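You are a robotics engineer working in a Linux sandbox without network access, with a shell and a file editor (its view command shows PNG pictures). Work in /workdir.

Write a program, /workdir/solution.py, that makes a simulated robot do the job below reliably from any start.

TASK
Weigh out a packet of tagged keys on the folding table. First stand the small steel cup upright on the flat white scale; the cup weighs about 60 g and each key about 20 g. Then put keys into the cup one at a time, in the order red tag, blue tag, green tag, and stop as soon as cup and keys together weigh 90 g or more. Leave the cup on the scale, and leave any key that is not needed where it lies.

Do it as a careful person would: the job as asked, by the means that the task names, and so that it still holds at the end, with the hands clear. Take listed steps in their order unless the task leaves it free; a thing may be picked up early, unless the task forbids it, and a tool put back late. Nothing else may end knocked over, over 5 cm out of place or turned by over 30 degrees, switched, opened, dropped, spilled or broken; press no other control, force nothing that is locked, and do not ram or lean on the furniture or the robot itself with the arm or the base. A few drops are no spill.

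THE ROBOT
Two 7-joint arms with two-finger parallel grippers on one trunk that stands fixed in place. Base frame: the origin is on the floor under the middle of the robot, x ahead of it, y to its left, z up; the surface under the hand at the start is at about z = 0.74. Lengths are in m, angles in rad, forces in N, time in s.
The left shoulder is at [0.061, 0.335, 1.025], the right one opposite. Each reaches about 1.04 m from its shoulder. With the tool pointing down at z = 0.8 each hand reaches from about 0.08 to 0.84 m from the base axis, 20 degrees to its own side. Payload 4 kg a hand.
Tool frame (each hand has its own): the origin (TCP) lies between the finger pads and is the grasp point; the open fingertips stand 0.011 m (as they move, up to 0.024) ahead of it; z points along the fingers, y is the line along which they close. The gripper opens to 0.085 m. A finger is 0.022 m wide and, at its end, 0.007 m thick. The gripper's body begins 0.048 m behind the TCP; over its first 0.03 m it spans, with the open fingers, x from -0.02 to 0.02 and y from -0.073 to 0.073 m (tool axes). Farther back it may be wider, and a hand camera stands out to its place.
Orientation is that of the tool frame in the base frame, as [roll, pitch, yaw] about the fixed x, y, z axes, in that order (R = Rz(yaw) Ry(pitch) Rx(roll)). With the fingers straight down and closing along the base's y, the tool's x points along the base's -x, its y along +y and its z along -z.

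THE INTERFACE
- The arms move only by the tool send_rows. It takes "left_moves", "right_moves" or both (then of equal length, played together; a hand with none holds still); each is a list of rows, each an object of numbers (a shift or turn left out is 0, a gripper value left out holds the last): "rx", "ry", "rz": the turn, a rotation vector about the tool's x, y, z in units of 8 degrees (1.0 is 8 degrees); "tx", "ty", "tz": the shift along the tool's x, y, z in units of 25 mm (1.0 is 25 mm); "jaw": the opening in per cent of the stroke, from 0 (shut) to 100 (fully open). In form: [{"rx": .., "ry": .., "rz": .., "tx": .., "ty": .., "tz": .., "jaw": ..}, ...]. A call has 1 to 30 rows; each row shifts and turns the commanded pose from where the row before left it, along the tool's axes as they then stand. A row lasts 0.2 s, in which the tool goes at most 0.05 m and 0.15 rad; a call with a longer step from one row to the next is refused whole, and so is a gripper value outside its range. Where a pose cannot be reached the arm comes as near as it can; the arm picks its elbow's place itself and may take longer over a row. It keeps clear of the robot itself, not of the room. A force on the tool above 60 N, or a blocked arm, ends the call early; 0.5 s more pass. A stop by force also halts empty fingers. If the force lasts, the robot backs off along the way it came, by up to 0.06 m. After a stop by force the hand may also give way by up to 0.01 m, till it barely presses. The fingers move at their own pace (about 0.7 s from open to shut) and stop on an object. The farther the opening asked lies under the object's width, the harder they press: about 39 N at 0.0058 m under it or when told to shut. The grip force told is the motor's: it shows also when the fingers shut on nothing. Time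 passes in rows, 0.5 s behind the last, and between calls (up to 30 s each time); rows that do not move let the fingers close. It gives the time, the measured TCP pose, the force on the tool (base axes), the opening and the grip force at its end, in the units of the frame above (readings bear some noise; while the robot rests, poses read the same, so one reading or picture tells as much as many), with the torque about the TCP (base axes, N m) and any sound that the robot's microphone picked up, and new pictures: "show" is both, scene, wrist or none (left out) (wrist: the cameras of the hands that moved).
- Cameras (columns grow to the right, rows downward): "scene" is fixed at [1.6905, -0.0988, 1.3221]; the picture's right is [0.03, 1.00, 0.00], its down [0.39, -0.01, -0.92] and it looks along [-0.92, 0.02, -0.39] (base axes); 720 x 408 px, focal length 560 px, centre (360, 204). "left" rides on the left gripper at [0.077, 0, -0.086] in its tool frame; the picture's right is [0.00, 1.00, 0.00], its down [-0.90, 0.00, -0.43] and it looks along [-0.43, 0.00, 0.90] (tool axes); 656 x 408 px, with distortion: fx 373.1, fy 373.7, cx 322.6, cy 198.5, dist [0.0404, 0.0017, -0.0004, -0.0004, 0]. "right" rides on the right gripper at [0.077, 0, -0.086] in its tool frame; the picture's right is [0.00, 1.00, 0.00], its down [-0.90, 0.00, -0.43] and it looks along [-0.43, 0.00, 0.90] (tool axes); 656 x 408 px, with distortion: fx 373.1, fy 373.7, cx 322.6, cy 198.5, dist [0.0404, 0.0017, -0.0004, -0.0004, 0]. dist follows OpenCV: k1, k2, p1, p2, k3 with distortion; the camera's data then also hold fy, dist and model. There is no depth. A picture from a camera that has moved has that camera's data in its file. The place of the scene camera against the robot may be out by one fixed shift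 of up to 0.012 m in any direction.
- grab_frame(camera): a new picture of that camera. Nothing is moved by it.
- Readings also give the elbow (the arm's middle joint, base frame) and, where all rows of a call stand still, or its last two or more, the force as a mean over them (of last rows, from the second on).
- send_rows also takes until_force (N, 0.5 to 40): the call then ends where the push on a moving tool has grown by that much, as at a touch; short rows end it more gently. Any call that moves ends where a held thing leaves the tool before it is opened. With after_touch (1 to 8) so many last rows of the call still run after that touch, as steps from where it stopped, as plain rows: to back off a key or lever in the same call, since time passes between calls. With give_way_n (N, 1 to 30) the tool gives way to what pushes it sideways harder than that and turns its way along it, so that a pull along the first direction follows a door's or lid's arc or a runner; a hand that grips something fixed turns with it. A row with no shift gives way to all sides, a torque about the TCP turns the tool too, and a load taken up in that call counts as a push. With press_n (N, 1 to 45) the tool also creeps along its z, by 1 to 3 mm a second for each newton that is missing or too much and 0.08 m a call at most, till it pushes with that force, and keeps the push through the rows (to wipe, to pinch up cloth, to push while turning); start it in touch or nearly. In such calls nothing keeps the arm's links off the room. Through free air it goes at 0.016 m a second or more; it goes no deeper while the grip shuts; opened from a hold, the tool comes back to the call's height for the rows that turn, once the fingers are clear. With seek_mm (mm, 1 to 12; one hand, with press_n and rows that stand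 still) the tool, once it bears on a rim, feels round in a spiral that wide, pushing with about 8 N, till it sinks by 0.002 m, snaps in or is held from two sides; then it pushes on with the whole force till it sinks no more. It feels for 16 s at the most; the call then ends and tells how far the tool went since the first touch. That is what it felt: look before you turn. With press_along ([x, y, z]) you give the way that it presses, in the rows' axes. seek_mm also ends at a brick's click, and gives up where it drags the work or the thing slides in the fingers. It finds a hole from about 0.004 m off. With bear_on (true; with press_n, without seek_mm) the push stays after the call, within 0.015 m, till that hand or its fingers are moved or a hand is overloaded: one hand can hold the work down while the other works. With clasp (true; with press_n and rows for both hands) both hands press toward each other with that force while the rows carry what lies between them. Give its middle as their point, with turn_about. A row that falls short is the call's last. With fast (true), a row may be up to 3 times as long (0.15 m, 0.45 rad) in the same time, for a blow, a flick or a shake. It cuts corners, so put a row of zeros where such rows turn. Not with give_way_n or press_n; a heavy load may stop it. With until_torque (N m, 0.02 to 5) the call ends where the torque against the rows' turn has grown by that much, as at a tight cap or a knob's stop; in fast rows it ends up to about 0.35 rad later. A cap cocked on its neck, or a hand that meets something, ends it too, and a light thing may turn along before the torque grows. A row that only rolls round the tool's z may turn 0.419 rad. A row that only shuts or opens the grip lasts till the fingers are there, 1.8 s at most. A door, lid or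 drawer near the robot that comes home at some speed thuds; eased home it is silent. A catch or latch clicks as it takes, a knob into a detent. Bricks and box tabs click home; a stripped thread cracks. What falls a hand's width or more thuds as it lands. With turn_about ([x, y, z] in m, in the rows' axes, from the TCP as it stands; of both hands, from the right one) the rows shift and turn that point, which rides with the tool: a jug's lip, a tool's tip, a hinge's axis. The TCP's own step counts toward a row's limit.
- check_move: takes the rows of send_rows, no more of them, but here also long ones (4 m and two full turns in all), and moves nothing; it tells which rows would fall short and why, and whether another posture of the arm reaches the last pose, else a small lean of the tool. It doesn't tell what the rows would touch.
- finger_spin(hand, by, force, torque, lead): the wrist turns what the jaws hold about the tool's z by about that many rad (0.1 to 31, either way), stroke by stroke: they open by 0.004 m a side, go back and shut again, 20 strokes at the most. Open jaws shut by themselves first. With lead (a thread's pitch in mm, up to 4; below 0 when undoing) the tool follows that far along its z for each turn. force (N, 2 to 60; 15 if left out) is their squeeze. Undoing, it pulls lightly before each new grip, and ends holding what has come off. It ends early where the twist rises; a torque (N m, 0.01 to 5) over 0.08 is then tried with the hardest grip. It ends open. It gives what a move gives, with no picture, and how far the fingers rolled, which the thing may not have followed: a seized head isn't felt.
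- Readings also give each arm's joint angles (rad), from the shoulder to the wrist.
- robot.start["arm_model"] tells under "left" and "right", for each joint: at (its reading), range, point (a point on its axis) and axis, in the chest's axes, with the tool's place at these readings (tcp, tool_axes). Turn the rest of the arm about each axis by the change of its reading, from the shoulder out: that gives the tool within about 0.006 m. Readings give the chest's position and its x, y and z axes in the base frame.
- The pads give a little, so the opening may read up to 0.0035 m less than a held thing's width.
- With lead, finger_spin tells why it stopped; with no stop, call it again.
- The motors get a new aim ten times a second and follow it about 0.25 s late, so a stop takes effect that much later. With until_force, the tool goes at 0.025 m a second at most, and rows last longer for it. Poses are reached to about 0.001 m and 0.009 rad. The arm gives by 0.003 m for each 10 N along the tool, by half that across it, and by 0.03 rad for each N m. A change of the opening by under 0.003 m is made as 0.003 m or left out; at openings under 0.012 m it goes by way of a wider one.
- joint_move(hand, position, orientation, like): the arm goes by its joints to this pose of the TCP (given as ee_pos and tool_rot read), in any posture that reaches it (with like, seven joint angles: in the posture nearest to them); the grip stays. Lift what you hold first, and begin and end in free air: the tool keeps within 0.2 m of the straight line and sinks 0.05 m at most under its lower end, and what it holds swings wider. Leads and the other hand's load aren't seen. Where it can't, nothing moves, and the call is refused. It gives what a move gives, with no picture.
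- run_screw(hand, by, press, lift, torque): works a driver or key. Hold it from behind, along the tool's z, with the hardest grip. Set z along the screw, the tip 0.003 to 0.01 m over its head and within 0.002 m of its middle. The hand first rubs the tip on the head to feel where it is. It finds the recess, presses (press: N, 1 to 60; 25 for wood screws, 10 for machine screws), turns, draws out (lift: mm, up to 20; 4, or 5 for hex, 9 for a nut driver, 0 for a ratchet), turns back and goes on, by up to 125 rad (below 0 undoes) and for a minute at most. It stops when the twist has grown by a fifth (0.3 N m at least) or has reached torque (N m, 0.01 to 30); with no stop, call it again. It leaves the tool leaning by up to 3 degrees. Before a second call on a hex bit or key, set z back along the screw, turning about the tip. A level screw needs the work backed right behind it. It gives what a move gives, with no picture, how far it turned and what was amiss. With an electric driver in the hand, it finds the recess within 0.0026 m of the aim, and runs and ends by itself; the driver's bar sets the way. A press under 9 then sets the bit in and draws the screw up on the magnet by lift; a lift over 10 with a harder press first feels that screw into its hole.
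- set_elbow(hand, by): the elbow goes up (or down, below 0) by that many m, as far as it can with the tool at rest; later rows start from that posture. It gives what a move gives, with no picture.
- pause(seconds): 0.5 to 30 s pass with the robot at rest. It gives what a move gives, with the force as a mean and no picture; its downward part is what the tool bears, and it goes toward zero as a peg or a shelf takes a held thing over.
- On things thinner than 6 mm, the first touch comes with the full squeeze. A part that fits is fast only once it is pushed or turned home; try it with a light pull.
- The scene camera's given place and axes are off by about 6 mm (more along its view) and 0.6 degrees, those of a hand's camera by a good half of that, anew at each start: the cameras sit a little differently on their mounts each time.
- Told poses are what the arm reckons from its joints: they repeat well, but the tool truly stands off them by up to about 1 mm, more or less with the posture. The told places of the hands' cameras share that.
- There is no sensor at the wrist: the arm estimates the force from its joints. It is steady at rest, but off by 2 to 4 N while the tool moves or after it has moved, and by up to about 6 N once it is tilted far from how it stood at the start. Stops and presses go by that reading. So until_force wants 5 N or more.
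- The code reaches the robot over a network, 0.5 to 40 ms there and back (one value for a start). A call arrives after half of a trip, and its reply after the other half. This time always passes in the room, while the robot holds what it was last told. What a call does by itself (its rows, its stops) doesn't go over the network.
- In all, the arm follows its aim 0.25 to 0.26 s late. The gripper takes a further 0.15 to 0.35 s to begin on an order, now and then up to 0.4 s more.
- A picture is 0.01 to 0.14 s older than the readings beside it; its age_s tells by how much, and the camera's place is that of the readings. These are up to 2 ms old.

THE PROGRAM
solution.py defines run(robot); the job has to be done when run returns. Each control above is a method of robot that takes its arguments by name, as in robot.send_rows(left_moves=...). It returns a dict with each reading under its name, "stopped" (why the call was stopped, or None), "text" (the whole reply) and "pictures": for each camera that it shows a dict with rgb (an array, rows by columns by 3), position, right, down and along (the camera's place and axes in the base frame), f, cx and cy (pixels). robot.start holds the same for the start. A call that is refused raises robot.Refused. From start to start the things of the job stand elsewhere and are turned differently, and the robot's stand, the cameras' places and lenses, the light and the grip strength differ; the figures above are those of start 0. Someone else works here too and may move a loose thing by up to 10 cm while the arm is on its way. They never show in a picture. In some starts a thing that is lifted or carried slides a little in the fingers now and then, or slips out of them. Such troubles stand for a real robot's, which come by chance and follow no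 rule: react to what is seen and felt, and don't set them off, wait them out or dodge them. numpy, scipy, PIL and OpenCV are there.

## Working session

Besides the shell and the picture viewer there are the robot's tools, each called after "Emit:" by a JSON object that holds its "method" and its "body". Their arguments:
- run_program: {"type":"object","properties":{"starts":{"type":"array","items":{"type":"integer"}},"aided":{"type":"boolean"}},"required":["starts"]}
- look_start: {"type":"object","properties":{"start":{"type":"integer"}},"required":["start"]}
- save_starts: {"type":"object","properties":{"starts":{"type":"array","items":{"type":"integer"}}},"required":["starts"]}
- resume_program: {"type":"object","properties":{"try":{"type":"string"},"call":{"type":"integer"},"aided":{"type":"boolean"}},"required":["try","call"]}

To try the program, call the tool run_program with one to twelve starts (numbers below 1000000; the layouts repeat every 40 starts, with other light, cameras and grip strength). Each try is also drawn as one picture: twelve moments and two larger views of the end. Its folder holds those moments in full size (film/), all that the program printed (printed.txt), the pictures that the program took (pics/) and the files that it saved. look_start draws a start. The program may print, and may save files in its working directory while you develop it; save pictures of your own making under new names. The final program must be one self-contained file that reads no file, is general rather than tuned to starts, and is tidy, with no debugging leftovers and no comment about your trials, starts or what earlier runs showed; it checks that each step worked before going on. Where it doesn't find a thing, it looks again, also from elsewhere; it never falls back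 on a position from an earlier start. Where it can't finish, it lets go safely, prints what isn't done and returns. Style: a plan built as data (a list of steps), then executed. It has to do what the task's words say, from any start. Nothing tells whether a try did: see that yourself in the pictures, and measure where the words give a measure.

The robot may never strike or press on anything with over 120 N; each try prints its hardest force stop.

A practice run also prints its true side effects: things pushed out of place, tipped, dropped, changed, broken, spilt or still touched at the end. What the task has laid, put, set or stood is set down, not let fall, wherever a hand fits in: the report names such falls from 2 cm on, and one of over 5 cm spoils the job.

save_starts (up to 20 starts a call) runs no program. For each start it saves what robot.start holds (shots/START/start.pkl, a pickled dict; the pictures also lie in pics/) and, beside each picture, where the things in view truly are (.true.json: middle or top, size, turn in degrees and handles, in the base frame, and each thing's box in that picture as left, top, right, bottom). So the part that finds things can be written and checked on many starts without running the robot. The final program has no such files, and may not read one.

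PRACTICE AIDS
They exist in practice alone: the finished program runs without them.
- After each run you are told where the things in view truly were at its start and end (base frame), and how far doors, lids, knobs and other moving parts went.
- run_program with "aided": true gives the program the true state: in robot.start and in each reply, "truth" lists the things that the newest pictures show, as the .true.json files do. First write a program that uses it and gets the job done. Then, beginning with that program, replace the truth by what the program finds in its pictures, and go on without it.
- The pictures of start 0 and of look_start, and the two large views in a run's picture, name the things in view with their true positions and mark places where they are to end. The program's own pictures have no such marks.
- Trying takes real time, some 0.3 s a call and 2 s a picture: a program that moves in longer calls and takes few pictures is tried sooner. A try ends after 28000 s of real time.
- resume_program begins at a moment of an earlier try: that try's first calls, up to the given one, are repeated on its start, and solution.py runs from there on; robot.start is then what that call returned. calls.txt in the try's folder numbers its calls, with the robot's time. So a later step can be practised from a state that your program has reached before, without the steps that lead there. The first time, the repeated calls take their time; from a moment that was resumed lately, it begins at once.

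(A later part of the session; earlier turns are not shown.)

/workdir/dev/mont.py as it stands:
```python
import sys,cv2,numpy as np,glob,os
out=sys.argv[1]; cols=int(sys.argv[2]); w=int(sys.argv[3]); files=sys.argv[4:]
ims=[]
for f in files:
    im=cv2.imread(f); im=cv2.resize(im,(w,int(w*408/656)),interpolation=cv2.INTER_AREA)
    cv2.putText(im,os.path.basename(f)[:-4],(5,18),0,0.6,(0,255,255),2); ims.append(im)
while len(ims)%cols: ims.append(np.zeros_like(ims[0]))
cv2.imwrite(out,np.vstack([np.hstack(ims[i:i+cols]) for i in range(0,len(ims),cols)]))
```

```bash
cd /workdir && cat src/d_job.py
```

```text
# ---------------------------------------------------------------- choosing grips

# A way to take a thing, or to shift it by `slide`: the tool's pose is frame.times(hold), the fingers open to `gap`.
Grip = namedtuple("Grip", "merit hand frame hold gap slide", defaults=[None])

HOVER, RELEASE_GAP = 0.065, 0.038
OPEN_SPOT = (-0.2, 0.06, 0)  # in front of the scale


def cup_on_spot(hand, hold, spot):
    """The cup's frame when this hand stands it on the spot with the fingers pointing outward."""
    return Pose.level(*(spot + UP * CUP_HEIGHT), hand.outward(spot) - bearing(hold.R[:, 2]))


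def plan_cup(hands):
    """The roomiest grip on the cup's sides with which it can be stood on the pan."""
    room, grips = hands[0].room, []
    frames = [room.cup.turned(deg(azimuth) - room.cup.yaw) for azimuth in range(-80, 81, 10)]
    for hand, frame, tilt in itertools.product(hands, frames, (30, 40, 50)):
        hold = Pose(-UP * 0.022, attitude(0, deg(tilt)))
        grasp, place = frame.times(hold), cup_on_spot(hand, hold, room.pan).times(hold)
        poses = [grasp, grasp.backed(0.04), grasp.backed(0.08), grasp.raised(0.07), place, place.raised(0.06)]
        spaces = hand.clearance(poses, hand_balls(FULL_GAP), ("cup",))
        spaces = np.array([room.clearance(placed(grasp, finger_balls(FULL_GAP)), ("cup",)), spaces[0], spaces[1:].min()])
        if spaces.min() > 0.002:
            cost = (abs(wrap(frame.yaw - hand.outward(grasp.p))) + abs(tilt - 36) / 30 + hand.reluctance(grasp)
                    + 50 * np.maximum([0.01, 0.02, 0.045] - spaces, 0).sum())
            grips.append(Grip(-cost, hand, frame, hold, FULL_GAP))
    if not grips:
        raise Trouble("no hand can get at the cup")
    return best(grips)


def plan_release(hand, hold):
    """(merit, entry pose, release pose) of the gentlest way to stand a held key in the cup, or None."""
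    room, options = hand.room, []
    body = np.vstack([hand_balls(RELEASE_GAP), finger_balls(RELEASE_GAP)])
    for turned, lean, back in itertools.product((0, -15, 15, -30, 30, -45, 45), (20, 15, 10), (0.014, 0.019)):
        azimuth = hand.outward(room.cup.p) + deg(turned)
        for height in np.arange(0.004, 0.041, 0.003):
            cost = 100 * height + 5 * math.cos(deg(lean)) + abs(turned) / 25 - 4.3
            if options and cost > -best(options)[0]:
                break
            key = room.key_in_cup(azimuth, deg(lean), height, back)
            rise = UP * (CUP_HEIGHT + 0.018 - height) + heading(azimuth) * 0.006
            keys = [key.shifted(rise * part) for part in (0, 0.25, 0.6, 1)]
            if room.clearance([placed(key, KEY_BALLS) for key in keys], ("scale",)).min() > 0.003:
                poses = [key.times(hold) for key in keys]
                space = hand.clearance(poses, body).min() if abs(hand.swing_and_roll(poses[0])[1]) < deg(100) else -1
                if space > 0.003:
                    options.append((-cost, poses[-1], poses[0]))
                if space > 0.003 or space == -1:
                    break
    return best(options)


def standing(R, gap, point):
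    """The tool pose with these axes whose lowest fingertip stands level with the point, the tips centred on it."""
    fingers = placed(Pose(np.zeros(3), R), finger_balls(gap))
    middle = R @ (0, 0, fingertip(gap) - 0.004)
    return Pose(np.subtract(point, (*middle[:2], (fingers[:, 2] - fingers[:, 3]).min())), R)


@cache
def tag_hold(tilt, side, along):
    """The tool's pose in a lying key's frame when the fingertips stand on the ground beside its tag."""
    return standing(turn((deg(side), 0, 0)) @ attitude(math.pi, -deg(tilt)), TAG_SIZE[1], (along, 0, 0.001))


def plan_pinch(hands, colour):
    """The best grip on a lying key's tag with which it can be put in the cup, or None."""
    room, grips = hands[0].room, []
    key = room.keys[colour]
    for hand, tilt, side in itertools.product(hands, (10, 0, 20, -10, -20, 35), (0, 5, -5)):
        for along, gap in itertools.product((-0.009, -0.004, 0.001, 0.006), (0.044, 0.037)):
            hold = tag_hold(tilt, side, along)
            grasp = key.times(hold)
            roll = abs(hand.swing_and_roll(grasp)[1])
            space = hand.clearance([grasp, grasp.raised(0.03), grasp.raised(HOVER)], hand_balls(gap), (colour,)).min()
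            if space == -1 or roll > deg(180 if hand.side == "left" else 150):
                break
            fingers = room.clearance(placed(grasp, finger_balls(gap)), room.under(colour))
            if space > 0.005 and fingers > 0.001:
                cost = (abs(tilt - 8) / 15 + abs(side) / 4 + 60 * (along + 0.009) + 0.4 * (gap < 0.04)
                        + 150 * max(0.02 - space, 0) + 600 * max(0.004 - fingers, 0) + 4 * max(roll - deg(165), 0)
                        + (hand.side == "right") + hand.reluctance(grasp))
                grips.append(Grip(-cost, hand, key, hold, gap))
    grips.sort(key=lambda grip: -grip.merit)
    return best(grip._replace(merit=grip.merit + release[0]) for grip in grips[:16]
                if (release := plan_release(grip.hand, grip.hold)))


def slides(hands, colour):
    """The clear ways along which a lying key can be slid, those that leave it the most room first."""
    room, options = hands[0].room, []
    key, ground = room.keys[colour], room.under(colour)
    body = np.vstack([hand_balls(0.044), finger_balls(0.044)])
    for angle, length in itertools.product(range(0, 360, 20), (0.02, 0.035, 0.05)):
        way = heading(deg(angle)) * length
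        end = key.shifted(way).raised(room.support(key.p + way) - key.p[2])
        spaces = room.clearance([placed(key.shifted(way * part), KEY_BALLS) for part in np.linspace(0, 1, 6)], ground)
        if spaces[-1] > 0.002 and spaces.min() > min(spaces[0], 0.003) - 0.001 and room.on_table(end.p):
            space = max(hand.clearance([end.times(tag_hold(0, 0, -0.004))], body, ground)[0] for hand in hands)
            options.append((np.clip(space, 0, 0.025) - 0.2 * apart(end.p, room.scale.at(OPEN_SPOT)), way))
    return [way for _, way in sorted(options, key=lambda option: -option[0])]


def plan_slide(hands, colour):
    """The best way to press shut fingers on a key's tag and slide it to where there is more room, or None."""
    room = hands[0].room
    key, body = room.keys[colour], np.vstack([hand_balls(0.0), finger_balls(0.0)])
    for way in slides(hands, colour):
        way, grips = 1.4 * way, []  # the tag lags behind the fingers
        for hand, roll, tilt, along in itertools.product(hands, range(-100, 101, 20), (0, 20, 40, 55), (0, 0.01)):
            R = attitude(hand.outward(key.p) + deg(roll), deg(tilt))
            press = standing(R, 0.0, key.at((along, 0, TAG_SIZE[2])))
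            poses = [press.shifted(way * part).raised(up) for part in (0, 0.3, 0.6, 1) for up in (0, HOVER)]
            space = hand.clearance(poses, body, room.under(colour)).min()
            if space > 0.003:
                cost = (tilt / 30 + abs(roll) / 150 + 30 * along + 200 * max(0.02 - space, 0)
                        + (hand.side == "right") + hand.reluctance(press))
                grips.append(Grip(-cost, hand, key, key.inverse().times(press), 0.0, way))
        if grips:
            return best(grips)
    return None


# ---------------------------------------------------------------- the job

# Places of the right hand for the first look at the table, and places round the scale for any later search.
SURVEY_STATIONS = ((0.41, -0.24, 1.15), (0.53, -0.22, 1.15), (0.64, -0.2, 1.13), (0.76, -0.17, 1.11))
SEARCH_SPOTS = ((-0.2, 0.08, 0), (-0.05, 0.13, 0), (0.02, 0, 0), (-0.16, -0.1, 0), (-0.02, -0.22, 0), (0.13, 0, 0))


class Job:
    """The actions of the plan, and what they have seen so far."""

    def __init__(self, robot):
        self.room, readings = Room(), dict(robot.start)
        self.hands = self.left, self.right = [Hand(robot, side, self.room, readings) for side in ("left", "right")]
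        self.active = None  # the hand that is not at rest
        self.unfolded = self.weighed = False
        self.grams = CUP_GRAMS  # the cup with the keys in it
        self.offered = None  # the key that was last taken up
        self.lost_at, self.slid = {}, Counter()

    def use(self, hand):
        """Make room for this hand."""
        if self.active not in (None, hand):
            self.active.travel(self.active.rest)
        self.active = hand
        return hand

    def view_from(self, target, distance, turned=0, tilts=(33, 42, 52, 62)):
        """A picture of the target from above, by the hand at work if it can get there."""
        hands = sorted(self.hands, key=lambda hand: hand is not self.active)
        for hand, tilt, more in itertools.product(hands[:1] if hands[0].load else hands, tilts, (0, -25, 25)):
            pose = hand.facing(target, distance, hand.outward(target) + deg(turned + more), deg(tilt))
            if hand.clearance([pose], hand.body(FULL_GAP))[0] > 0.02:
                self.use(hand).travel(pose)
                if not hand.load:
                    hand.set_gap(FULL_GAP)
                return hand.look()
        raise Trouble("no hand can look there")

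    def search(self, name):
        """Pictures of the place where a thing was lost, and then of all the table round the scale."""
        spots = [self.lost_at.get(name, self.room.scale.p), *self.room.scale.at(SEARCH_SPOTS)]
        for turned, spot in itertools.product((0, -25), spots):
            with suppress(Trouble):
                yield self.view_from(np.append(spot[:2], TABLE), 0.32, turned)

    def note_keys(self, views):
        """Take down the keys that lie in these pictures; returns their colours."""
        room = self.room
        keys = {colour: find_key(views, colour, room.support, room.keys.get(colour))
                for colour in KEY_ORDER if colour not in room.packed}
        keys = {colour: key for colour, key in keys.items() if key is not None}
        room.keys.update(keys)
        room.ground += [key.p for key in keys.values()]
        return list(keys)

    def lose(self, name, spot):
        self.lost_at[name] = spot
        self.room.keys.pop(name, None)
        if name == "cup":
            self.room.cup = None

    def unfold(self):
        """Turn the hands, high above the table, so that their cameras face away from the robot."""
        for hand in self.hands:
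            hand.run_to([hand.pose.raised(max(1.13 - hand.pose.p[2], 0))])
        self.left.take_posture(self.left.rest)
        self.use(self.right).take_posture(Pose(np.array(SURVEY_STATIONS[0]), attitude(0, deg(25))))
        self.unfolded = True

    def survey(self):
        """Find the scale, the keys and the cup, and map what else stands on the table."""
        room, hand, views, surface = self.room, self.use(self.right), [], []
        for station, way in zip(SURVEY_STATIONS, itertools.cycle((0.04, -0.04))):
            for aside in (-way, 0, way):
                hand.travel(Pose(np.add(station, (0, aside, 0)), attitude(0, deg(25))))
                views.append(hand.look())
            surface.append(stereo_points(*views[-3:]))
        middle = np.append(np.mean(SURVEY_STATIONS, 0)[:2] + 0.1, TABLE)
        room.scale = find_scale(views, middle, 0.8) or find_scale([self.view_from(middle, 0.5)], middle, 0.9)
        if room.scale is None:
            raise Trouble("it is not in view")
        room.cup = find_cup(views, middle, 0.8, room.support)
        room.surface = np.vstack(surface)
        room.map_clutter()
        self.note_keys(views)

    def seek_cup(self):
        room = self.room
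        for view in self.search("cup"):
            room.cup = find_cup([view], view.on_level(view.K[:2, 2], TABLE), 0.5, room.support)
            if room.cup is not None:
                return room.map_clutter()
        raise Trouble("it is not in view")

    def seek_key(self, colour):
        if not any(colour in self.note_keys([view]) for view in self.search(colour)):
            raise Trouble("it is not in view")

    def take_cup(self):
        """Close in on the cup, looking at it on the way, and grip it."""
        room, grip = self.room, plan_cup(self.hands)
        hand, frame = self.use(grip.hand), grip.frame
        hand.tried.append(frame.times(grip.hold))
        hand.travel(frame.times(grip.hold).backed(0.08))
        hand.set_gap(FULL_GAP)
        for back, tolerance in ((0.05, 0.015), (0.0, 0.006)):
            room.cup = find_cup([hand.look()], frame.p, 0.3, room.support)
            if room.cup is None or apart(room.cup.p, frame.p) > tolerance:
                self.lost_at["cup"] = frame.p
                raise Trouble("it is no longer where it was")
            frame = Pose(room.cup.p, frame.R)
            hand.run_to([frame.times(grip.hold).backed(back)], 0.01)
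        self.lose("cup", frame.p)
        if not shows_rim(hand.look(), frame):
            hand.run_to([hand.pose.backed(0.075)], 0.01)
            raise Trouble("it is not between the fingers")
        hand.grip(Load("cup", grip.hold, frame), 0.065, 0.078)
        hand.run_to([hand.pose.raised(0.03)], 0.01)
        return hand

    def set_down(self, hand, frame):
        """Lower the load into this frame until it touches, let go and draw back."""
        name, place = hand.load.name, frame.times(hand.load.hold)
        hand.travel(place.raised(0.025), 0.018)
        if not hand.feel(place.raised(-0.015), force=5):
            raise Trouble("nothing was felt under it")
        hand.let_go()
        if name == "cup":
            self.room.cup = frame
            hand.run_to([hand.pose.backed(0.075)], 0.01)
        else:
            self.room.keys[name] = frame
            hand.run_to([hand.pose.raised(0.04)], 0.01)

    def stand_cup(self):
        hand = self.take_cup()
        self.weighed = False
        self.set_down(hand, cup_on_spot(hand, hand.load.hold, self.room.pan))

    def weigh(self):
        """Look at the scale: whether the cup stands on it, whether the last key is in it, and what it shows."""
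        room, readings = self.room, []
        self.lost_at["cup"] = room.pan
        for turned in (0, 25, -25):
            view = self.view_from(room.scale.at((-0.02, 0, 0.03)), 0.25, turned)
            room.scale = find_scale([view], room.scale.p, 0.45) or room.scale
            cup = find_cup([view], room.pan, 0.25, room.support)
            if cup is None:
                continue
            room.cup = cup
            leans = {colour: lean for colour in KEY_ORDER if (lean := tag_in_cup(view, cup, colour)) is not None}
            arrived = self.offered in leans and self.offered not in room.packed
            expected = self.grams + KEY_GRAMS * arrived
            readings.append(read_display(view, room.scale))
            if readings[-1] is not None and (abs(readings[-1] - expected) <= 10 or readings[-1] in readings[:-1]):
                grams = readings[-1]
                break
            grams = expected
        if not readings:
            room.cup = None
        if not room.cup_on_pan():
            return
        if grams < self.grams - KEY_GRAMS / 2:
            room.packed, self.grams = leans, grams
        elif arrived and grams > self.grams + KEY_GRAMS / 4:
            room.packed[self.offered], self.grams = leans[self.offered], grams
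        elif self.offered is None:
            self.grams = grams
        self.weighed = True
        self.note_keys([view])
        print(f"The cup with {len(room.packed)} keys weighs {self.grams} g.")

    def choose_grip(self, colour):
        """A pinch that will get the key into the cup, or a slide if there is none or only a cramped one."""
        grip = plan_pinch(self.hands, colour)
        if grip is None or grip.merit < -6 - 2 * self.slid[colour]:
            grip = plan_slide(self.hands, colour) or grip
        if grip is None:
            self.lose(colour, self.room.keys[colour].p)
            raise Trouble("no hand can get at it")
        return grip

    def close_in(self, colour):
        """Hover over the key until the best grip stays the same, then go down to just above it."""
        for looks in range(4):
            grip = self.choose_grip(colour)
            hand, grasp = self.use(grip.hand), grip.frame.times(grip.hold)
            if looks == 3 or looks and hand.pose.miss(grasp.raised(HOVER)) < 0.035:
                break
            hand.tried.append(grasp)
            hand.travel(grasp.raised(HOVER))
            hand.set_gap(grip.gap)
            if colour not in self.note_keys([hand.look()]):
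                self.lose(colour, grasp.p)
                raise Trouble("it is no longer where it was")
            hand.tried.pop()
        hand.tried.append(grasp)
        hand.set_gap(grip.gap)
        hand.travel(grasp.raised(0.024), 0.01)
        self.lose(colour, grip.frame.p)
        if not shows_tag(hand.look(), grip.frame, colour):
            raise Trouble("it is no longer where it was")
        return grip

    def slide_key(self, grip, colour):
        hand, press = grip.hand, grip.frame.times(grip.hold)
        self.slid[colour] += 1
        if not hand.feel(press.raised(-0.006)):
            raise Trouble("it was not felt under the fingers")
        hand.follow([hand.pose.shifted(grip.slide)], 0.005, press_n=7, press_along=(-UP @ hand.pose.R).tolist())
        hand.run_to([hand.pose.raised(HOVER)], 0.01)

    def take_key(self, grip, colour):
        room, hand, key = self.room, grip.hand, grip.frame
        sunk = fingertip(TAG_SIZE[1]) - fingertip(grip.gap)
        if hand.feel(key.times(grip.hold).raised(-0.012 - sunk)):
            hand.follow([hand.pose.raised(0.0008 + sunk)])
        hand.grip(Load(colour, grip.hold, key), 0.022, 0.032)
        self.offered, self.weighed = colour, False
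        beside_scale = room.over_scale(key.p, 0.03) and not room.over_scale(key.p)
        clear = hand.pose.shifted(heading(bearing(key.p - room.scale.p)) * 0.015 * beside_scale)
        hand.run_to([clear.raised(0.001), clear.raised(0.03)], 0.01)

    def insert_key(self, hand):
        """Look at the cup and at how the key sits in the fingers, then stand it in the cup and let go."""
        room, colour = self.room, hand.load.name
        view = self.view_from(room.cup.p - 0.05 * heading(hand.outward(room.cup.p)), 0.24, tilts=(50, 58, 42))
        cup = find_cup([view], room.cup.p, 0.3, room.support)
        if cup is None or not room.over_scale(cup.p):
            raise Trouble("the cup is no longer on the scale")
        room.cup = cup
        seen = find_held_key(view, hand.pose.times(hand.load.hold.inverse()))
        hand.load = hand.load._replace(hold=seen.inverse().times(hand.pose))
        release = plan_release(hand, hand.load.hold) if shows_tag(view, seen, colour) else None
        if release is None:
            raise Trouble("it has shifted in the fingers")
        _, entry, release = release
        hand.travel(entry, 0.012)
        hand.run_to([release.shifted((entry.p - release.p) * 0.35)], 0.012)
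        hand.feel(release)
        hand.let_go()
        self.lost_at[colour] = room.pan
        hand.run_to([hand.pose.backed(0.02), hand.pose.backed(0.04).raised(0.04)], 0.01)

    def add_key(self, colour):
        """Put the key in the cup or, if it lies too awkwardly for that, slide it to a better place first."""
        grip = self.close_in(colour)
        if grip.slide is None:
            self.take_key(grip, colour)
            self.insert_key(grip.hand)
        else:
            self.slide_key(grip, colour)

    def key_settled(self, colour):
        return colour in self.room.packed or self.grams >= TARGET_GRAMS

    def key_located(self, colour):
        return colour in self.room.keys or self.key_settled(colour)

    def recover(self):
        """Put back what the hand at work still holds, and lift it clear."""
        hand = self.active
        if hand is None:
            return
        hand.send([{}] * 3)
        if hand.load and hand.gap > 0.01:
            with suppress(Trouble):
                self.set_down(hand, hand.load.origin)
        if hand.load:
            self.lose(hand.load.name, hand.pose.p)
            if hand.gap > 0.01:
                with suppress(Trouble):
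                    hand.feel(hand.pose.raised(TABLE - hand.pose.p[2]), force=5)
                hand.let_go()
            hand.load = None
        hand.follow([hand.pose.raised(np.clip(TABLE + 0.16 - hand.pose.p[2], 0, 0.075))])

    def withdraw(self):
        self.use(None)


# ---------------------------------------------------------------- the plan

# `done` checks the step; `patience` is how often its action may go wrong.
Step = namedtuple("Step", "name action done patience")


def build_plan(job):
    room = job.room
    plan = [Step("raise the arms", job.unfold, lambda: job.unfolded, 2),
            Step("find the scale", job.survey, lambda: room.scale is not None, 2),
            Step("find the cup", job.seek_cup, lambda: room.cup is not None, 2),
            Step("stand the cup on the scale", job.stand_cup, room.cup_on_pan, 8),
            Step("read the scale", job.weigh, lambda: job.weighed, 4)]
    for colour in KEY_ORDER:
        plan += [Step(f"find the {colour} key, if it is needed",
                      partial(job.seek_key, colour), partial(job.key_located, colour), 2),
                 Step(f"put the {colour} key in the cup, if it is needed",
                      partial(job.add_key, colour), partial(job.key_settled, colour), 8)]
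    return plan + [Step("draw the hands back", job.withdraw, lambda: job.active is None, 3)]


def run(robot):
    """Always work on the first step whose check fails, so that anything undone on the way is done again."""
    job, setbacks = Job(robot), Counter()
    plan = build_plan(job)
    for _ in range(80):
        step = next((step for step in plan if not step.done()), None)
        if step is None:
            return
        if setbacks[step.name] >= step.patience:
            break
        try:
            step.action()
        except (Trouble, robot.Refused) as trouble:
            print(f"Setback in '{step.name}': {trouble}")
            setbacks[step.name] += 1
            with suppress(Trouble, robot.Refused):
                job.recover()
    with suppress(Trouble, robot.Refused):
        job.withdraw()
    print("Not done:", "; ".join(step.name for step in plan if not step.done()))
```

```bash
cd /workdir && for s in 51 63 44 52; do echo == $s; cat runs/014_start$s/printed.txt; done; cat dev/setb.py; cat dev/debug.py; cat dev/chaos.py
```

```text
== 51
The cup with 0 keys weighs 60 g.
dropped red [-0.115 -0.039  0.083]
Setback in 'put the red key in the cup, if it is needed': chaos
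The cup with 0 keys weighs 60 g.
Setback in 'put the red key in the cup, if it is needed': it is no longer where it was
Setback in 'put the red key in the cup, if it is needed': it is no longer where it was
Setback in 'put the red key in the cup, if it is needed': it is no longer where it was
Setback in 'put the red key in the cup, if it is needed': the fingers did not shut on it
Setback in 'put the red key in the cup, if it is needed': the fingers did not shut on it
The cup with 1 keys weighs 76 g.
Setback in 'put the blue key in the cup, if it is needed': the left hand was stopped in row 9 (left hand): the held thing left the tool; the commanded pose is now the measured one
The cup with 1 keys weighs 76 g.
The cup with 2 keys weighs 92 g.
== 63
The cup with 0 keys weighs 60 g.
Setback in 'put the red key in the cup, if it is needed': the right hand was stopped in row 4 (right hand): the held thing left the tool; the commanded pose is now the measured one
The cup with 0 keys weighs 60 g.
Setback in 'put the red key in the cup, if it is needed': it is no longer where it was
dropped red [-0.139  0.037  0.124]
Setback in 'put the red key in the cup, if it is needed': chaos
The cup with 0 keys weighs 60 g.
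Setback in 'put the red key in the cup, if it is needed': the right hand was stopped in row 6 (right hand): the held thing left the tool; the commanded pose is now the measured one
The cup with 0 keys weighs 60 g.
The cup with 1 keys weighs 76 g.
Setback in 'put the blue key in the cup, if it is needed': the left hand was stopped in row 1 (left hand): the held thing left the tool; the commanded pose is now the measured one
The cup with 1 keys weighs 76 g.
The cup with 2 keys weighs 92 g.
== 44
The cup with 0 keys weighs 60 g.
dropped red [-0.108  0.08   0.099]
Setback in 'put the red key in the cup, if it is needed': chaos
The cup with 0 keys weighs 60 g.
The cup with 1 keys weighs 76 g.
dropped blue [-0.143  0.028  0.083]
Setback in 'put the blue key in the cup, if it is needed': chaos
The cup with 1 keys weighs 76 g.
Setback in 'put the blue key in the cup, if it is needed': it is no longer where it was
The cup with 2 keys weighs 92 g.
== 52
The cup with 0 keys weighs 60 g.
dropped red [-0.146  0.077  0.068]
Setback in 'put the red key in the cup, if it is needed': chaos
The cup with 0 keys weighs 60 g.
Setback in 'put the red key in the cup, if it is needed': it is no longer where it was
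The cup with 1 keys weighs 76 g.
dropped blue [-0.107  0.101  0.078]
Setback in 'put the blue key in the cup, if it is needed': chaos
The cup with 1 keys weighs 76 g.
The cup with 2 keys weighs 92 g.
import sys,glob,re,os
# the last picture before each setback
out=[]
for run in sys.argv[1:]:
    L=open(run+'/log.txt').read().splitlines(); fs=sorted(glob.glob(run+'/pics/*_[lr]*.png'))[2:]; i=-1; plan=''
    for j,l in enumerate(L):
        if l.strip().startswith('look '): i+=1
        if l.startswith(('plan','held')): plan=(plan+'\n      '+l[:175]).split('\n')[-2:]; plan='\n'.join(plan)
        if 'raised' in l and 'raised' not in L[j-1] and 'chaos' not in l:
            print(run,os.path.basename(fs[i]),l.strip()[:100],'\n'+plan,file=sys.stderr); out.append(fs[i])
print(' '.join(out))


# dev logging
np.set_printoptions(precision=4, suppress=True, linewidth=200)
LOG = open("log.txt", "w")
def _log(*a):
    print(*a, file=LOG, flush=True)
def _wrap(cls, name, show):
    old = getattr(cls, name)
    def new(self, *a, **k):
        try:
            out = old(self, *a, **k)
        except Exception as e:
            _log("   ", name, "raised", e); raise
        _log("   ", name, show(self, a, out))
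        return out
    setattr(cls, name, new)
def _state(h):
    return f"{h.side} t={h.readings['time']:.1f} p={h.pose.p} z={h.pose.R[:,2].round(2)} gap={h.gap:.4f} elbow={np.round(h.reading('elbow'),2)} q={np.round(h.reading('joint angles'),2)}"
_wrap(Hand, "run_to", lambda h, a, o: f"{_state(h)} miss={h.pose.miss(a[0][-1]):.4f}")
_wrap(Hand, "feel", lambda h, a, o: f"{o} {_state(h)} left={h.pose.p - a[0].p}")
_wrap(Hand, "grip", lambda h, a, o: _state(h))
_wrap(Hand, "look", lambda h, a, o: f"{h.side} t={h.readings['time']:.1f}")
for _n in ("survey", "seek_cup", "seek_key", "take_cup", "stand_cup", "weigh", "close_in", "slide_key", "take_key", "insert_key", "recover"):
    _wrap(Job, _n, lambda j, a, o: f"DONE scale={j.room.scale.p} cup={j.room.cup and j.room.cup.p} keys={ {c: (k.p.round(4), round(math.degrees(k.yaw))) for c, k in j.room.keys.items()} } packed={j.room.packed}")
_pk, _pc, _ps = plan_pinch, plan_cup, plan_slide
def _show(g):
    if g is None: _log("plan none"); return g
    p = g.frame.times(g.hold); _log("plan", g.hand.side, round(g.merit, 2), p.p, "hold", g.hold.p, g.hold.R[:, 2], "az", round(math.degrees(bearing(p.R[:, 2]))), "gap", g.gap, "roll", round(math.degrees(g.hand.swing_and_roll(p)[1])), "slide", g.slide); return g
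def plan_pinch(*a): return _show(_pk(*a))
def plan_slide(*a): return _show(_ps(*a))
def plan_cup(*a): return _show(_pc(*a))
_fh = find_held_key
def find_held_key(view, told):
    seen = _fh(view, told); d = told.inverse().times(seen)
    _log("held", d.p, np.degrees(turn_vector(d.R))[1].round(), "tip", told.local(seen.at((TIP_AT, 0, 0))) - (TIP_AT, 0, 0)); return seen

_ik = Job.insert_key
_dropped = set()
def _insert(self, hand):
    colour = hand.load.name
    if colour in _dropped:
        return _ik(self, hand)
    _dropped.add(colour)
    rng = np.random.default_rng(int(abs(self.left.mount_error[0]) * 1e7) + len(_dropped))
    for _ in range(200):
        spot = self.room.scale.at((rng.uniform(-0.15, -0.04), rng.uniform(-0.06, 0.11), rng.uniform(0.04, 0.14)))
        pose = Pose(spot, attitude(hand.outward(spot) + rng.uniform(-1.5, 1.5), rng.uniform(0.1, 0.7)))
        if hand.clearance([pose], hand.body())[0] > 0.02:
            break
    hand.travel(pose)
    hand.send([{"jaw": 50}])
    hand.send([{"jaw": 0}])
    print("dropped", colour, self.room.scale.local(spot).round(3))
    raise Trouble("chaos")
Job.insert_key = _insert
```

```bash
cd /workdir && python3 dev/mont.py view/m1.png 4 420 $(python3 dev/setb.py runs/014_start51 runs/014_start63 runs/014_start44 runs/014_start52)
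```

```text
runs/014_start51 106_left.png close_in raised it is no longer where it was 
      plan right -6.01 [ 0.6813 -0.0677  0.7657] hold [-0.0025  0.      0.0257] [ 0.1736 -0.     -0.9848] az 98 gap 0.037 roll -105 slide None
      plan left -0.98 [ 0.679  -0.0587  0.773 ] hold [0.0068 0.001  0.033 ] [-0.338  -0.0523 -0.9397] az -73 gap 0.0 roll -40 slide [-0.0536  0.045   0.    ]
runs/014_start51 118_left.png close_in raised it is no longer where it was 
      plan right -6.14 [ 0.6815 -0.0675  0.7657] hold [-0.0025  0.      0.0257] [ 0.1736 -0.     -0.9848] az 99 gap 0.037 roll -104 slide None
      plan left -1.07 [ 0.6815 -0.0582  0.773 ] hold [ 0.0067 -0.0014  0.033 ] [-0.3346  0.0707 -0.9397] az -93 gap 0.0 roll -60 slide [-0.0536  0.045   0.    ]
runs/014_start51 143_left.png close_in raised it is no longer where it was 
      plan right -6.03 [ 0.6814 -0.0686  0.7657] hold [-0.0025  0.      0.0257] [ 0.1736 -0.     -0.9848] az 98 gap 0.037 roll -105 slide None
      plan left -1.16 [ 0.6769 -0.0607  0.773 ] hold [0.006  0.0033 0.033 ] [-0.2999 -0.1644 -0.9397] az -53 gap 0.0 roll -20 slide [-0.0536  0.045   0.    ]
runs/014_start51 164_right.png grip raised the fingers did not shut on it 
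      plan right -5.62 [ 0.6806 -0.0667  0.7657] hold [-0.0025  0.      0.0257] [ 0.1736 -0.     -0.9848] az 101 gap 0.037 roll -102 slide None
      plan right -5.92 [ 0.6812 -0.0685  0.7657] hold [-0.0025  0.      0.0257] [ 0.1736 -0.     -0.9848] az 98 gap 0.037 roll -105 slide None
runs/014_start51 184_left.png grip raised the fingers did not shut on it 
      plan left -5.54 [ 0.6802 -0.065   0.7657] hold [-0.0005 -0.      0.0257] [-0.1736  0.     -0.9848] az -81 gap 0.037 roll -48 slide None
      plan left -5.73 [ 0.6806 -0.067   0.7657] hold [-0.0005 -0.      0.0257] [-0.1736  0.     -0.9848] az -81 gap 0.037 roll -49 slide None
runs/014_start51 244_left.png run_to raised the left hand was stopped in row 9 (left hand): the held thing left the tool; the comm 
      plan left -2.36 [0.6008 0.1839 0.7657] hold [-0.0125  0.      0.0257] [ 0.1736 -0.     -0.9848] az -110 gap 0.044 roll 86 slide None
      plan left -2.36 [0.601  0.181  0.7657] hold [-0.0125  0.      0.0257] [ 0.1736 -0.     -0.9848] az -111 gap 0.044 roll 85 slide None
runs/014_start63 078_right.png run_to raised the right hand was stopped in row 4 (right hand): the held thing left the tool; the co 
      plan right -3.5 [ 0.7211 -0.1449  0.7657] hold [-0.0125  0.      0.0257] [ 0.1736 -0.     -0.9848] az -101 gap 0.044 roll 63 slide None
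      plan right -3.36 [ 0.7195 -0.1457  0.7657] hold [-0.0125  0.      0.0257] [ 0.1736 -0.     -0.9848] az -100 gap 0.044 roll 64 slide None
runs/014_start63 102_right.png close_in raised it is no longer where it was 
      plan right -4.66 [ 0.7295 -0.1603  0.7647] hold [-0.009   0.      0.0247] [ 0.  0. -1.] az 0 gap 0.037 roll 56 slide None
      plan right -4.63 [ 0.7288 -0.1598  0.7647] hold [-0.009   0.      0.0247] [ 0.  0. -1.] az 0 gap 0.037 roll 57 slide None
runs/014_start63 156_right.png run_to raised the right hand was stopped in row 6 (right hand): the held thing left the tool; the co 
      plan right -5.22 [ 0.7828 -0.1359  0.7855] hold [-0.0022  0.0016  0.0275] [-0.342  -0.0819 -0.9361] az -51 gap 0.044 roll -81 slide None
      plan right -5.22 [ 0.7828 -0.1352  0.7855] hold [-0.0022  0.0016  0.0275] [-0.342  -0.0819 -0.9361] az -52 gap 0.044 roll -82 slide None
runs/014_start63 210_left.png run_to raised the left hand was stopped in row 1 (left hand): the held thing left the tool; the comm 
      plan left -3.49 [0.7554 0.0397 0.766 ] hold [-0.0022 -0.      0.026 ] [-0.342   0.     -0.9397] az -70 gap 0.044 roll -47 slide None
      plan left -3.49 [0.7526 0.0384 0.766 ] hold [-0.0022 -0.      0.026 ] [-0.342   0.     -0.9397] az -69 gap 0.044 roll -46 slide None
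runs/014_start44 162_left.png close_in raised it is no longer where it was 
      plan none
      plan left -2.18 [0.7346 0.0269 0.773 ] hold [ 0.0071 -0.0062  0.033 ] [ 0.1446  0.31   -0.9397] az -84 gap 0.0 roll -60 slide [-0.0658  0.0239  0.    ]
runs/014_start52 110_left.png close_in raised it is no longer where it was 
      plan left -2.0 [0.7032 0.0176 0.7657] hold [-0.0055 -0.      0.0257] [-0.1736  0.     -0.9848] az -26 gap 0.044 roll 0 slide None
      plan left -2.0 [0.7036 0.017  0.7657] hold [-0.0055 -0.      0.0257] [-0.1736  0.     -0.9848] az -26 gap 0.044 roll 0 slide None
```

View /workdir/view/m1.png

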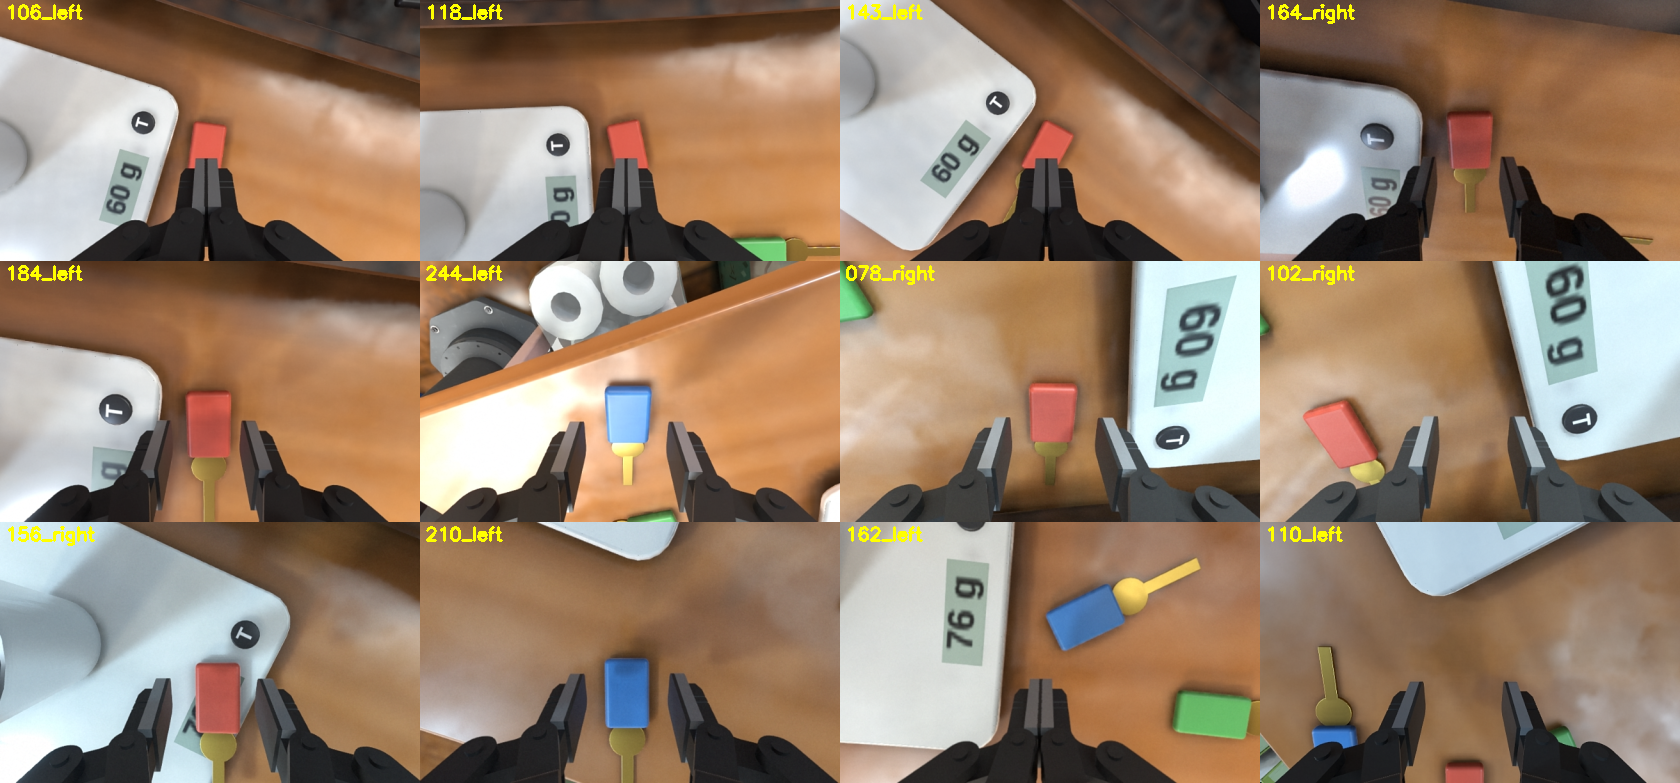

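```bash
cd /workdir && grep -n -E "plan|feel|grip|raised|DONE" runs/014_start51/log.txt | cut -c1-260 | sed -n 18,90p
```

```text
66:plan left -0.98 [ 0.679  -0.0587  0.773 ] hold [0.0068 0.001  0.033 ] [-0.338  -0.0523 -0.9397] az -73 gap 0.0 roll -40 slide [-0.0536  0.045   0.    ]
69:    close_in raised it is no longer where it was
70:    recover DONE scale=[ 0.8202 -0.0183  0.758 ] cup=[ 0.8387 -0.0166  0.836 ] keys={'blue': (array([0.5967, 0.1742, 0.74  ]), -110), 'green': (array([0.5715, 0.0353, 0.74  ]), -179)} packed={}
73:    seek_key DONE scale=[ 0.8202 -0.0183  0.758 ] cup=[ 0.8387 -0.0166  0.836 ] keys={'blue': (array([0.5967, 0.1742, 0.74  ]), -110), 'green': (array([0.5732, 0.0325, 0.74  ]), 180), 'red': (array([ 0.6812, -0.065 ,  0.74  ]), 99)} packed={}
74:plan right -6.14 [ 0.6815 -0.0675  0.7657] hold [-0.0025  0.      0.0257] [ 0.1736 -0.     -0.9848] az 99 gap 0.037 roll -104 slide None
75:plan left -1.07 [ 0.6815 -0.0582  0.773 ] hold [ 0.0067 -0.0014  0.033 ] [-0.3346  0.0707 -0.9397] az -93 gap 0.0 roll -60 slide [-0.0536  0.045   0.    ]
78:    close_in raised it is no longer where it was
79:    recover DONE scale=[ 0.8202 -0.0183  0.758 ] cup=[ 0.8387 -0.0166  0.836 ] keys={'blue': (array([0.5967, 0.1742, 0.74  ]), -110), 'green': (array([0.5732, 0.0325, 0.74  ]), 180)} packed={}
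82:    seek_key DONE scale=[ 0.8202 -0.0183  0.758 ] cup=[ 0.8387 -0.0166  0.836 ] keys={'blue': (array([0.5967, 0.1742, 0.74  ]), -110), 'green': (array([0.5729, 0.0324, 0.74  ]), 180), 'red': (array([ 0.6806, -0.0648,  0.74  ]), 98)} packed={}
83:plan left -5.73 [ 0.6807 -0.0654  0.7657] hold [-0.0005 -0.      0.0257] [-0.1736  0.     -0.9848] az -82 gap 0.037 roll -49 slide None
86:plan right -5.77 [ 0.6809 -0.0685  0.7657] hold [-0.0025  0.      0.0257] [ 0.1736 -0.     -0.9848] az 98 gap 0.037 roll -105 slide None
90:plan right -6.03 [ 0.6814 -0.0686  0.7657] hold [-0.0025  0.      0.0257] [ 0.1736 -0.     -0.9848] az 98 gap 0.037 roll -105 slide None
91:plan left -1.16 [ 0.6769 -0.0607  0.773 ] hold [0.006  0.0033 0.033 ] [-0.2999 -0.1644 -0.9397] az -53 gap 0.0 roll -20 slide [-0.0536  0.045   0.    ]
95:    close_in raised it is no longer where it was
96:    recover DONE scale=[ 0.8202 -0.0183  0.758 ] cup=[ 0.8387 -0.0166  0.836 ] keys={'blue': (array([0.5967, 0.1742, 0.74  ]), -110), 'green': (array([0.5729, 0.0324, 0.74  ]), 180)} packed={}
99:    seek_key DONE scale=[ 0.8202 -0.0183  0.758 ] cup=[ 0.8387 -0.0166  0.836 ] keys={'blue': (array([0.5967, 0.1742, 0.74  ]), -110), 'green': (array([0.573 , 0.0325, 0.74  ]), 180), 'red': (array([ 0.6811, -0.0649,  0.74  ]), 99)} packed={}
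100:plan right -6.07 [ 0.6814 -0.0674  0.7657] hold [-0.0025  0.      0.0257] [ 0.1736 -0.     -0.9848] az 99 gap 0.037 roll -104 slide None
101:plan left -1.15 [ 0.6738 -0.0513  0.773 ] hold [0.0146 0.0051 0.033 ] [-0.2276 -0.2553 -0.9397] az -33 gap 0.0 roll -1 slide [-0.0536  0.045   0.    ]
104:plan right -5.62 [ 0.6806 -0.0667  0.7657] hold [-0.0025  0.      0.0257] [ 0.1736 -0.     -0.9848] az 101 gap 0.037 roll -102 slide None
108:plan right -5.92 [ 0.6812 -0.0685  0.7657] hold [-0.0025  0.      0.0257] [ 0.1736 -0.     -0.9848] az 98 gap 0.037 roll -105 slide None
111:    close_in DONE scale=[ 0.8202 -0.0183  0.758 ] cup=[ 0.8387 -0.0166  0.836 ] keys={'blue': (array([0.5967, 0.1742, 0.74  ]), -110), 'green': (array([0.573 , 0.0325, 0.74  ]), 180)} packed={}
112:    feel True right t=242.0 p=[ 0.682  -0.0684  0.7763] z=[-0.02  0.17 -0.98] gap=0.0367 elbow=[ 0.42 -0.21  1.21] q=[ 0.34  1.11  0.05  0.89 -0.24  1.12 -1.64] left=[0.0008 0.0001 0.0237]
113:    grip raised the fingers did not shut on it
114:    take_key raised the fingers did not shut on it
115:    recover DONE scale=[ 0.8202 -0.0183  0.758 ] cup=[ 0.8387 -0.0166  0.836 ] keys={'blue': (array([0.5967, 0.1742, 0.74  ]), -110), 'green': (array([0.573 , 0.0325, 0.74  ]), 180)} packed={}
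118:    seek_key DONE scale=[ 0.8202 -0.0183  0.758 ] cup=[ 0.8387 -0.0166  0.836 ] keys={'blue': (array([0.5966, 0.1722, 0.74  ]), -110), 'green': (array([0.573 , 0.0325, 0.74  ]), 180), 'red': (array([ 0.6801, -0.0645,  0.74  ]), 99)} packed={}
119:plan left -5.54 [ 0.6802 -0.065   0.7657] hold [-0.0005 -0.      0.0257] [-0.1736  0.     -0.9848] az -81 gap 0.037 roll -48 slide None
123:plan left -5.73 [ 0.6806 -0.067   0.7657] hold [-0.0005 -0.      0.0257] [-0.1736  0.     -0.9848] az -81 gap 0.037 roll -49 slide None
126:    close_in DONE scale=[ 0.8202 -0.0183  0.758 ] cup=[ 0.8387 -0.0166  0.836 ] keys={'blue': (array([0.5966, 0.1722, 0.74  ]), -110), 'green': (array([0.573 , 0.0325, 0.74  ]), 180)} packed={}
127:    feel True left t=277.5 p=[ 0.6789 -0.0676  0.7719] z=[ 0.02 -0.17 -0.98] gap=0.0364 elbow=[0.42 0.16 1.15] q=[ 0.45  1.26 -0.26  0.58  0.11  1.2   0.88] left=[-0.0017 -0.0006  0.0193]
128:    grip raised the fingers did not shut on it
129:    take_key raised the fingers did not shut on it
130:    recover DONE scale=[ 0.8202 -0.0183  0.758 ] cup=[ 0.8387 -0.0166  0.836 ] keys={'blue': (array([0.5966, 0.1722, 0.74  ]), -110), 'green': (array([0.573 , 0.0325, 0.74  ]), 180)} packed={}
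133:    seek_key DONE scale=[ 0.8202 -0.0183  0.758 ] cup=[ 0.8387 -0.0166  0.836 ] keys={'blue': (array([0.5966, 0.1722, 0.74  ]), -110), 'green': (array([0.573 , 0.0322, 0.74  ]), -178), 'red': (array([ 0.6831, -0.0649,  0.74  ]), 100)} packed={}
134:plan right -7.93 [ 0.6821 -0.059   0.7647] hold [0.006  0.     0.0247] [ 0.  0. -1.] az 0 gap 0.037 roll -104 slide None
135:plan left -1.52 [ 0.6756 -0.0514  0.773 ] hold [0.0146 0.005  0.033 ] [-0.2324 -0.2509 -0.9397] az -33 gap 0.0 roll -1 slide [-0.0536  0.045   0.    ]
138:plan right -7.71 [ 0.6817 -0.0585  0.7647] hold [0.006  0.     0.0247] [ 0.  0. -1.] az 0 gap 0.037 roll -103 slide None
139:plan left -1.43 [ 0.6752 -0.0508  0.773 ] hold [0.0147 0.005  0.033 ] [-0.235  -0.2485 -0.9397] az -33 gap 0.0 roll -1 slide [-0.0536  0.045   0.    ]
142:    close_in DONE scale=[ 0.8202 -0.0183  0.758 ] cup=[ 0.8387 -0.0166  0.836 ] keys={'blue': (array([0.5966, 0.1722, 0.74  ]), -110), 'green': (array([0.573 , 0.0322, 0.74  ]), -178)} packed={}
143:    feel True left t=305.7 p=[ 0.676  -0.0516  0.7742] z=[ 0.29 -0.19 -0.94] gap=0.0000 elbow=[0.37 0.15 1.24] q=[ 0.54  1.03 -0.01  1.15 -0.    0.62  0.03] left=[ 0.0008 -0.0008  0.0072]
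145:    slide_key DONE scale=[ 0.8202 -0.0183  0.758 ] cup=[ 0.8387 -0.0166  0.836 ] keys={'blue': (array([0.5966, 0.1722, 0.74  ]), -110), 'green': (array([0.573 , 0.0322, 0.74  ]), -178)} packed={}
148:    seek_key DONE scale=[ 0.8202 -0.0183  0.758 ] cup=[ 0.8387 -0.0166  0.836 ] keys={'blue': (array([0.5966, 0.1722, 0.74  ]), -110), 'green': (array([0.5721, 0.0326, 0.74  ]), 178), 'red': (array([ 0.6626, -0.0485,  0.74  ]), 98)} packed={}
149:plan left -2.59 [ 0.6634 -0.054   0.7657] hold [-0.0055 -0.      0.0257] [-0.1736  0.     -0.9848] az -82 gap 0.044 roll -49 slide None
152:plan left -2.57 [ 0.6632 -0.0549  0.7657] hold [-0.0055 -0.      0.0257] [-0.1736  0.     -0.9848] az -82 gap 0.044 roll -49 slide None
155:    close_in DONE scale=[ 0.8202 -0.0183  0.758 ] cup=[ 0.8387 -0.0166  0.836 ] keys={'blue': (array([0.5966, 0.1722, 0.74  ]), -110), 'green': (array([0.5721, 0.0326, 0.74  ]), 178)} packed={}
156:    feel True left t=329.9 p=[ 0.6639 -0.0555  0.7635] z=[ 0.02 -0.17 -0.99] gap=0.0444 elbow=[0.42 0.18 1.17] q=[ 0.42  1.21 -0.29  0.74  0.15  1.11  0.86] left=[ 0.0007 -0.0006  0.0117]
157:    grip left t=332.0 p=[ 0.6631 -0.0553  0.7657] z=[ 0.02 -0.17 -0.99] gap=0.0281 elbow=[0.42 0.18 1.18] q=[ 0.42  1.21 -0.29  0.74  0.15  1.11  0.86]
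159:    take_key DONE scale=[ 0.8202 -0.0183  0.758 ] cup=[ 0.8387 -0.0166  0.836 ] keys={'blue': (array([0.5966, 0.1722, 0.74  ]), -110), 'green': (array([0.5721, 0.0326, 0.74  ]), 178)} packed={}
165:    feel False left t=345.1 p=[ 0.8283 -0.0104  0.8561] z=[ 0.9  -0.41 -0.15] gap=0.0281 elbow=[0.43 0.2  1.18] q=[ 0.36  1.19 -0.09  1.48  0.02 -0.94  0.07] left=[-0.0002  0.0013 -0.0003]
167:    insert_key DONE scale=[ 0.8202 -0.0183  0.758 ] cup=[ 0.8387 -0.0163  0.836 ] keys={'blue': (array([0.5966, 0.1722, 0.74  ]), -110), 'green': (array([0.5721, 0.0326, 0.74  ]), 178)} packed={}
170:    weigh DONE scale=[ 0.8202 -0.0181  0.758 ] cup=[ 0.839  -0.0166  0.836 ] keys={'blue': (array([0.5966, 0.1722, 0.74  ]), -110), 'green': (array([0.5721, 0.0326, 0.74  ]), 178)} packed={'red': -0.3073807388767593}
171:plan left -2.36 [0.6008 0.1839 0.7657] hold [-0.0125  0.      0.0257] [ 0.1736 -0.     -0.9848] az -110 gap 0.044 roll 86 slide None
174:plan left -2.36 [0.601  0.181  0.7657] hold [-0.0125  0.      0.0257] [ 0.1736 -0.     -0.9848] az -111 gap 0.044 roll 85 slide None
177:    close_in DONE scale=[ 0.8202 -0.0181  0.758 ] cup=[ 0.839  -0.0166  0.836 ] keys={'green': (array([0.5706, 0.0296, 0.74  ]), 179)} packed={'red': -0.3073807388767593}
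178:    feel True left t=369.0 p=[0.6018 0.1814 0.7634] z=[-0.07 -0.16 -0.99] gap=0.0440 elbow=[0.38 0.22 1.27] q=[ 0.35  0.94  0.32  1.38 -0.53  0.96 -1.02] left=[0.0008 0.0004 0.0116]
179:    grip left t=371.4 p=[0.6012 0.181  0.7663] z=[-0.06 -0.16 -0.99] gap=0.0281 elbow=[0.38 0.22 1.27] q=[ 0.35  0.93  0.32  1.38 -0.53  0.96 -1.02]
181:    take_key DONE scale=[ 0.8202 -0.0181  0.758 ] cup=[ 0.839  -0.0166  0.836 ] keys={'green': (array([0.5706, 0.0296, 0.74  ]), 179)} packed={'red': -0.3073807388767593}
182:    run_to raised the left hand was stopped in row 9 (left hand): the held thing left the tool; the commanded pose is now the measured one
183:    recover DONE scale=[ 0.8202 -0.0181  0.758 ] cup=[ 0.839  -0.0166  0.836 ] keys={'green': (array([0.5706, 0.0296, 0.74  ]), 179)} packed={'red': -0.3073807388767593}
186:    weigh DONE scale=[ 0.8203 -0.0179  0.758 ] cup=[ 0.8389 -0.0165  0.836 ] keys={'green': (array([0.5706, 0.0296, 0.74  ]), 179)} packed={'red': -0.3073807388767593}
189:    seek_key DONE scale=[ 0.8203 -0.0179  0.758 ] cup=[ 0.8389 -0.0165  0.836 ] keys={'green': (array([0.5721, 0.0323, 0.74  ]), 180), 'blue': (array([0.611 , 0.1277, 0.74  ]), -145)} packed={'red': -0.3073807388767593}
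190:plan left -2.36 [0.6213 0.1348 0.7657] hold [-0.0125  0.      0.0257] [ 0.1736 -0.     -0.9848] az -145 gap 0.044 roll 55 slide None
193:plan left -2.36 [0.6207 0.1338 0.7657] hold [-0.0125  0.      0.0257] [ 0.1736 -0.     -0.9848] az -146 gap 0.044 roll 54 slide None
196:    close_in DONE scale=[ 0.8203 -0.0179  0.758 ] cup=[ 0.8389 -0.0165  0.836 ] keys={'green': (array([0.5721, 0.0323, 0.74  ]), 180)} packed={'red': -0.3073807388767593}
197:    feel True left t=403.8 p=[0.6207 0.1336 0.7635] z=[-0.15 -0.1  -0.98] gap=0.0444 elbow=[0.4  0.2  1.23] q=[ 0.37  1.05  0.24  1.1  -0.37  1.16 -0.65] left=[-0.     -0.0002  0.0117]
198:    grip left t=406.5 p=[0.6208 0.1337 0.7659] z=[-0.15 -0.1  -0.98] gap=0.0281 elbow=[0.4  0.2  1.23] q=[ 0.37  1.04  0.24  1.1  -0.37  1.16 -0.66]
200:    take_key DONE scale=[ 0.8203 -0.0179  0.758 ] cup=[ 0.8389 -0.0165  0.836 ] keys={'green': (array([0.5721, 0.0323, 0.74  ]), 180)} packed={'red': -0.3073807388767593}
206:    feel False left t=419.5 p=[ 0.8131 -0.0057  0.8748] z=[ 0.86 -0.38 -0.34] gap=0.0281 elbow=[0.4  0.21 1.24] q=[ 0.35  1.03 -0.12  1.52 -0.04 -0.63  0.14] left=[-0.0003 -0.0011  0.0001]
208:    insert_key DONE scale=[ 0.8203 -0.0179  0.758 ] cup=[ 0.8389 -0.0161  0.836 ] keys={'green': (array([0.5721, 0.0323, 0.74  ]), 180)} packed={'red': -0.3073807388767593}
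211:    weigh DONE scale=[ 0.8208 -0.0183  0.758 ] cup=[ 0.8385 -0.0165  0.836 ] keys={'green': (array([0.5721, 0.0323, 0.74  ]), 180)} packed={'red': -0.3073807388767593, 'blue': -0.6167042076961777}
```

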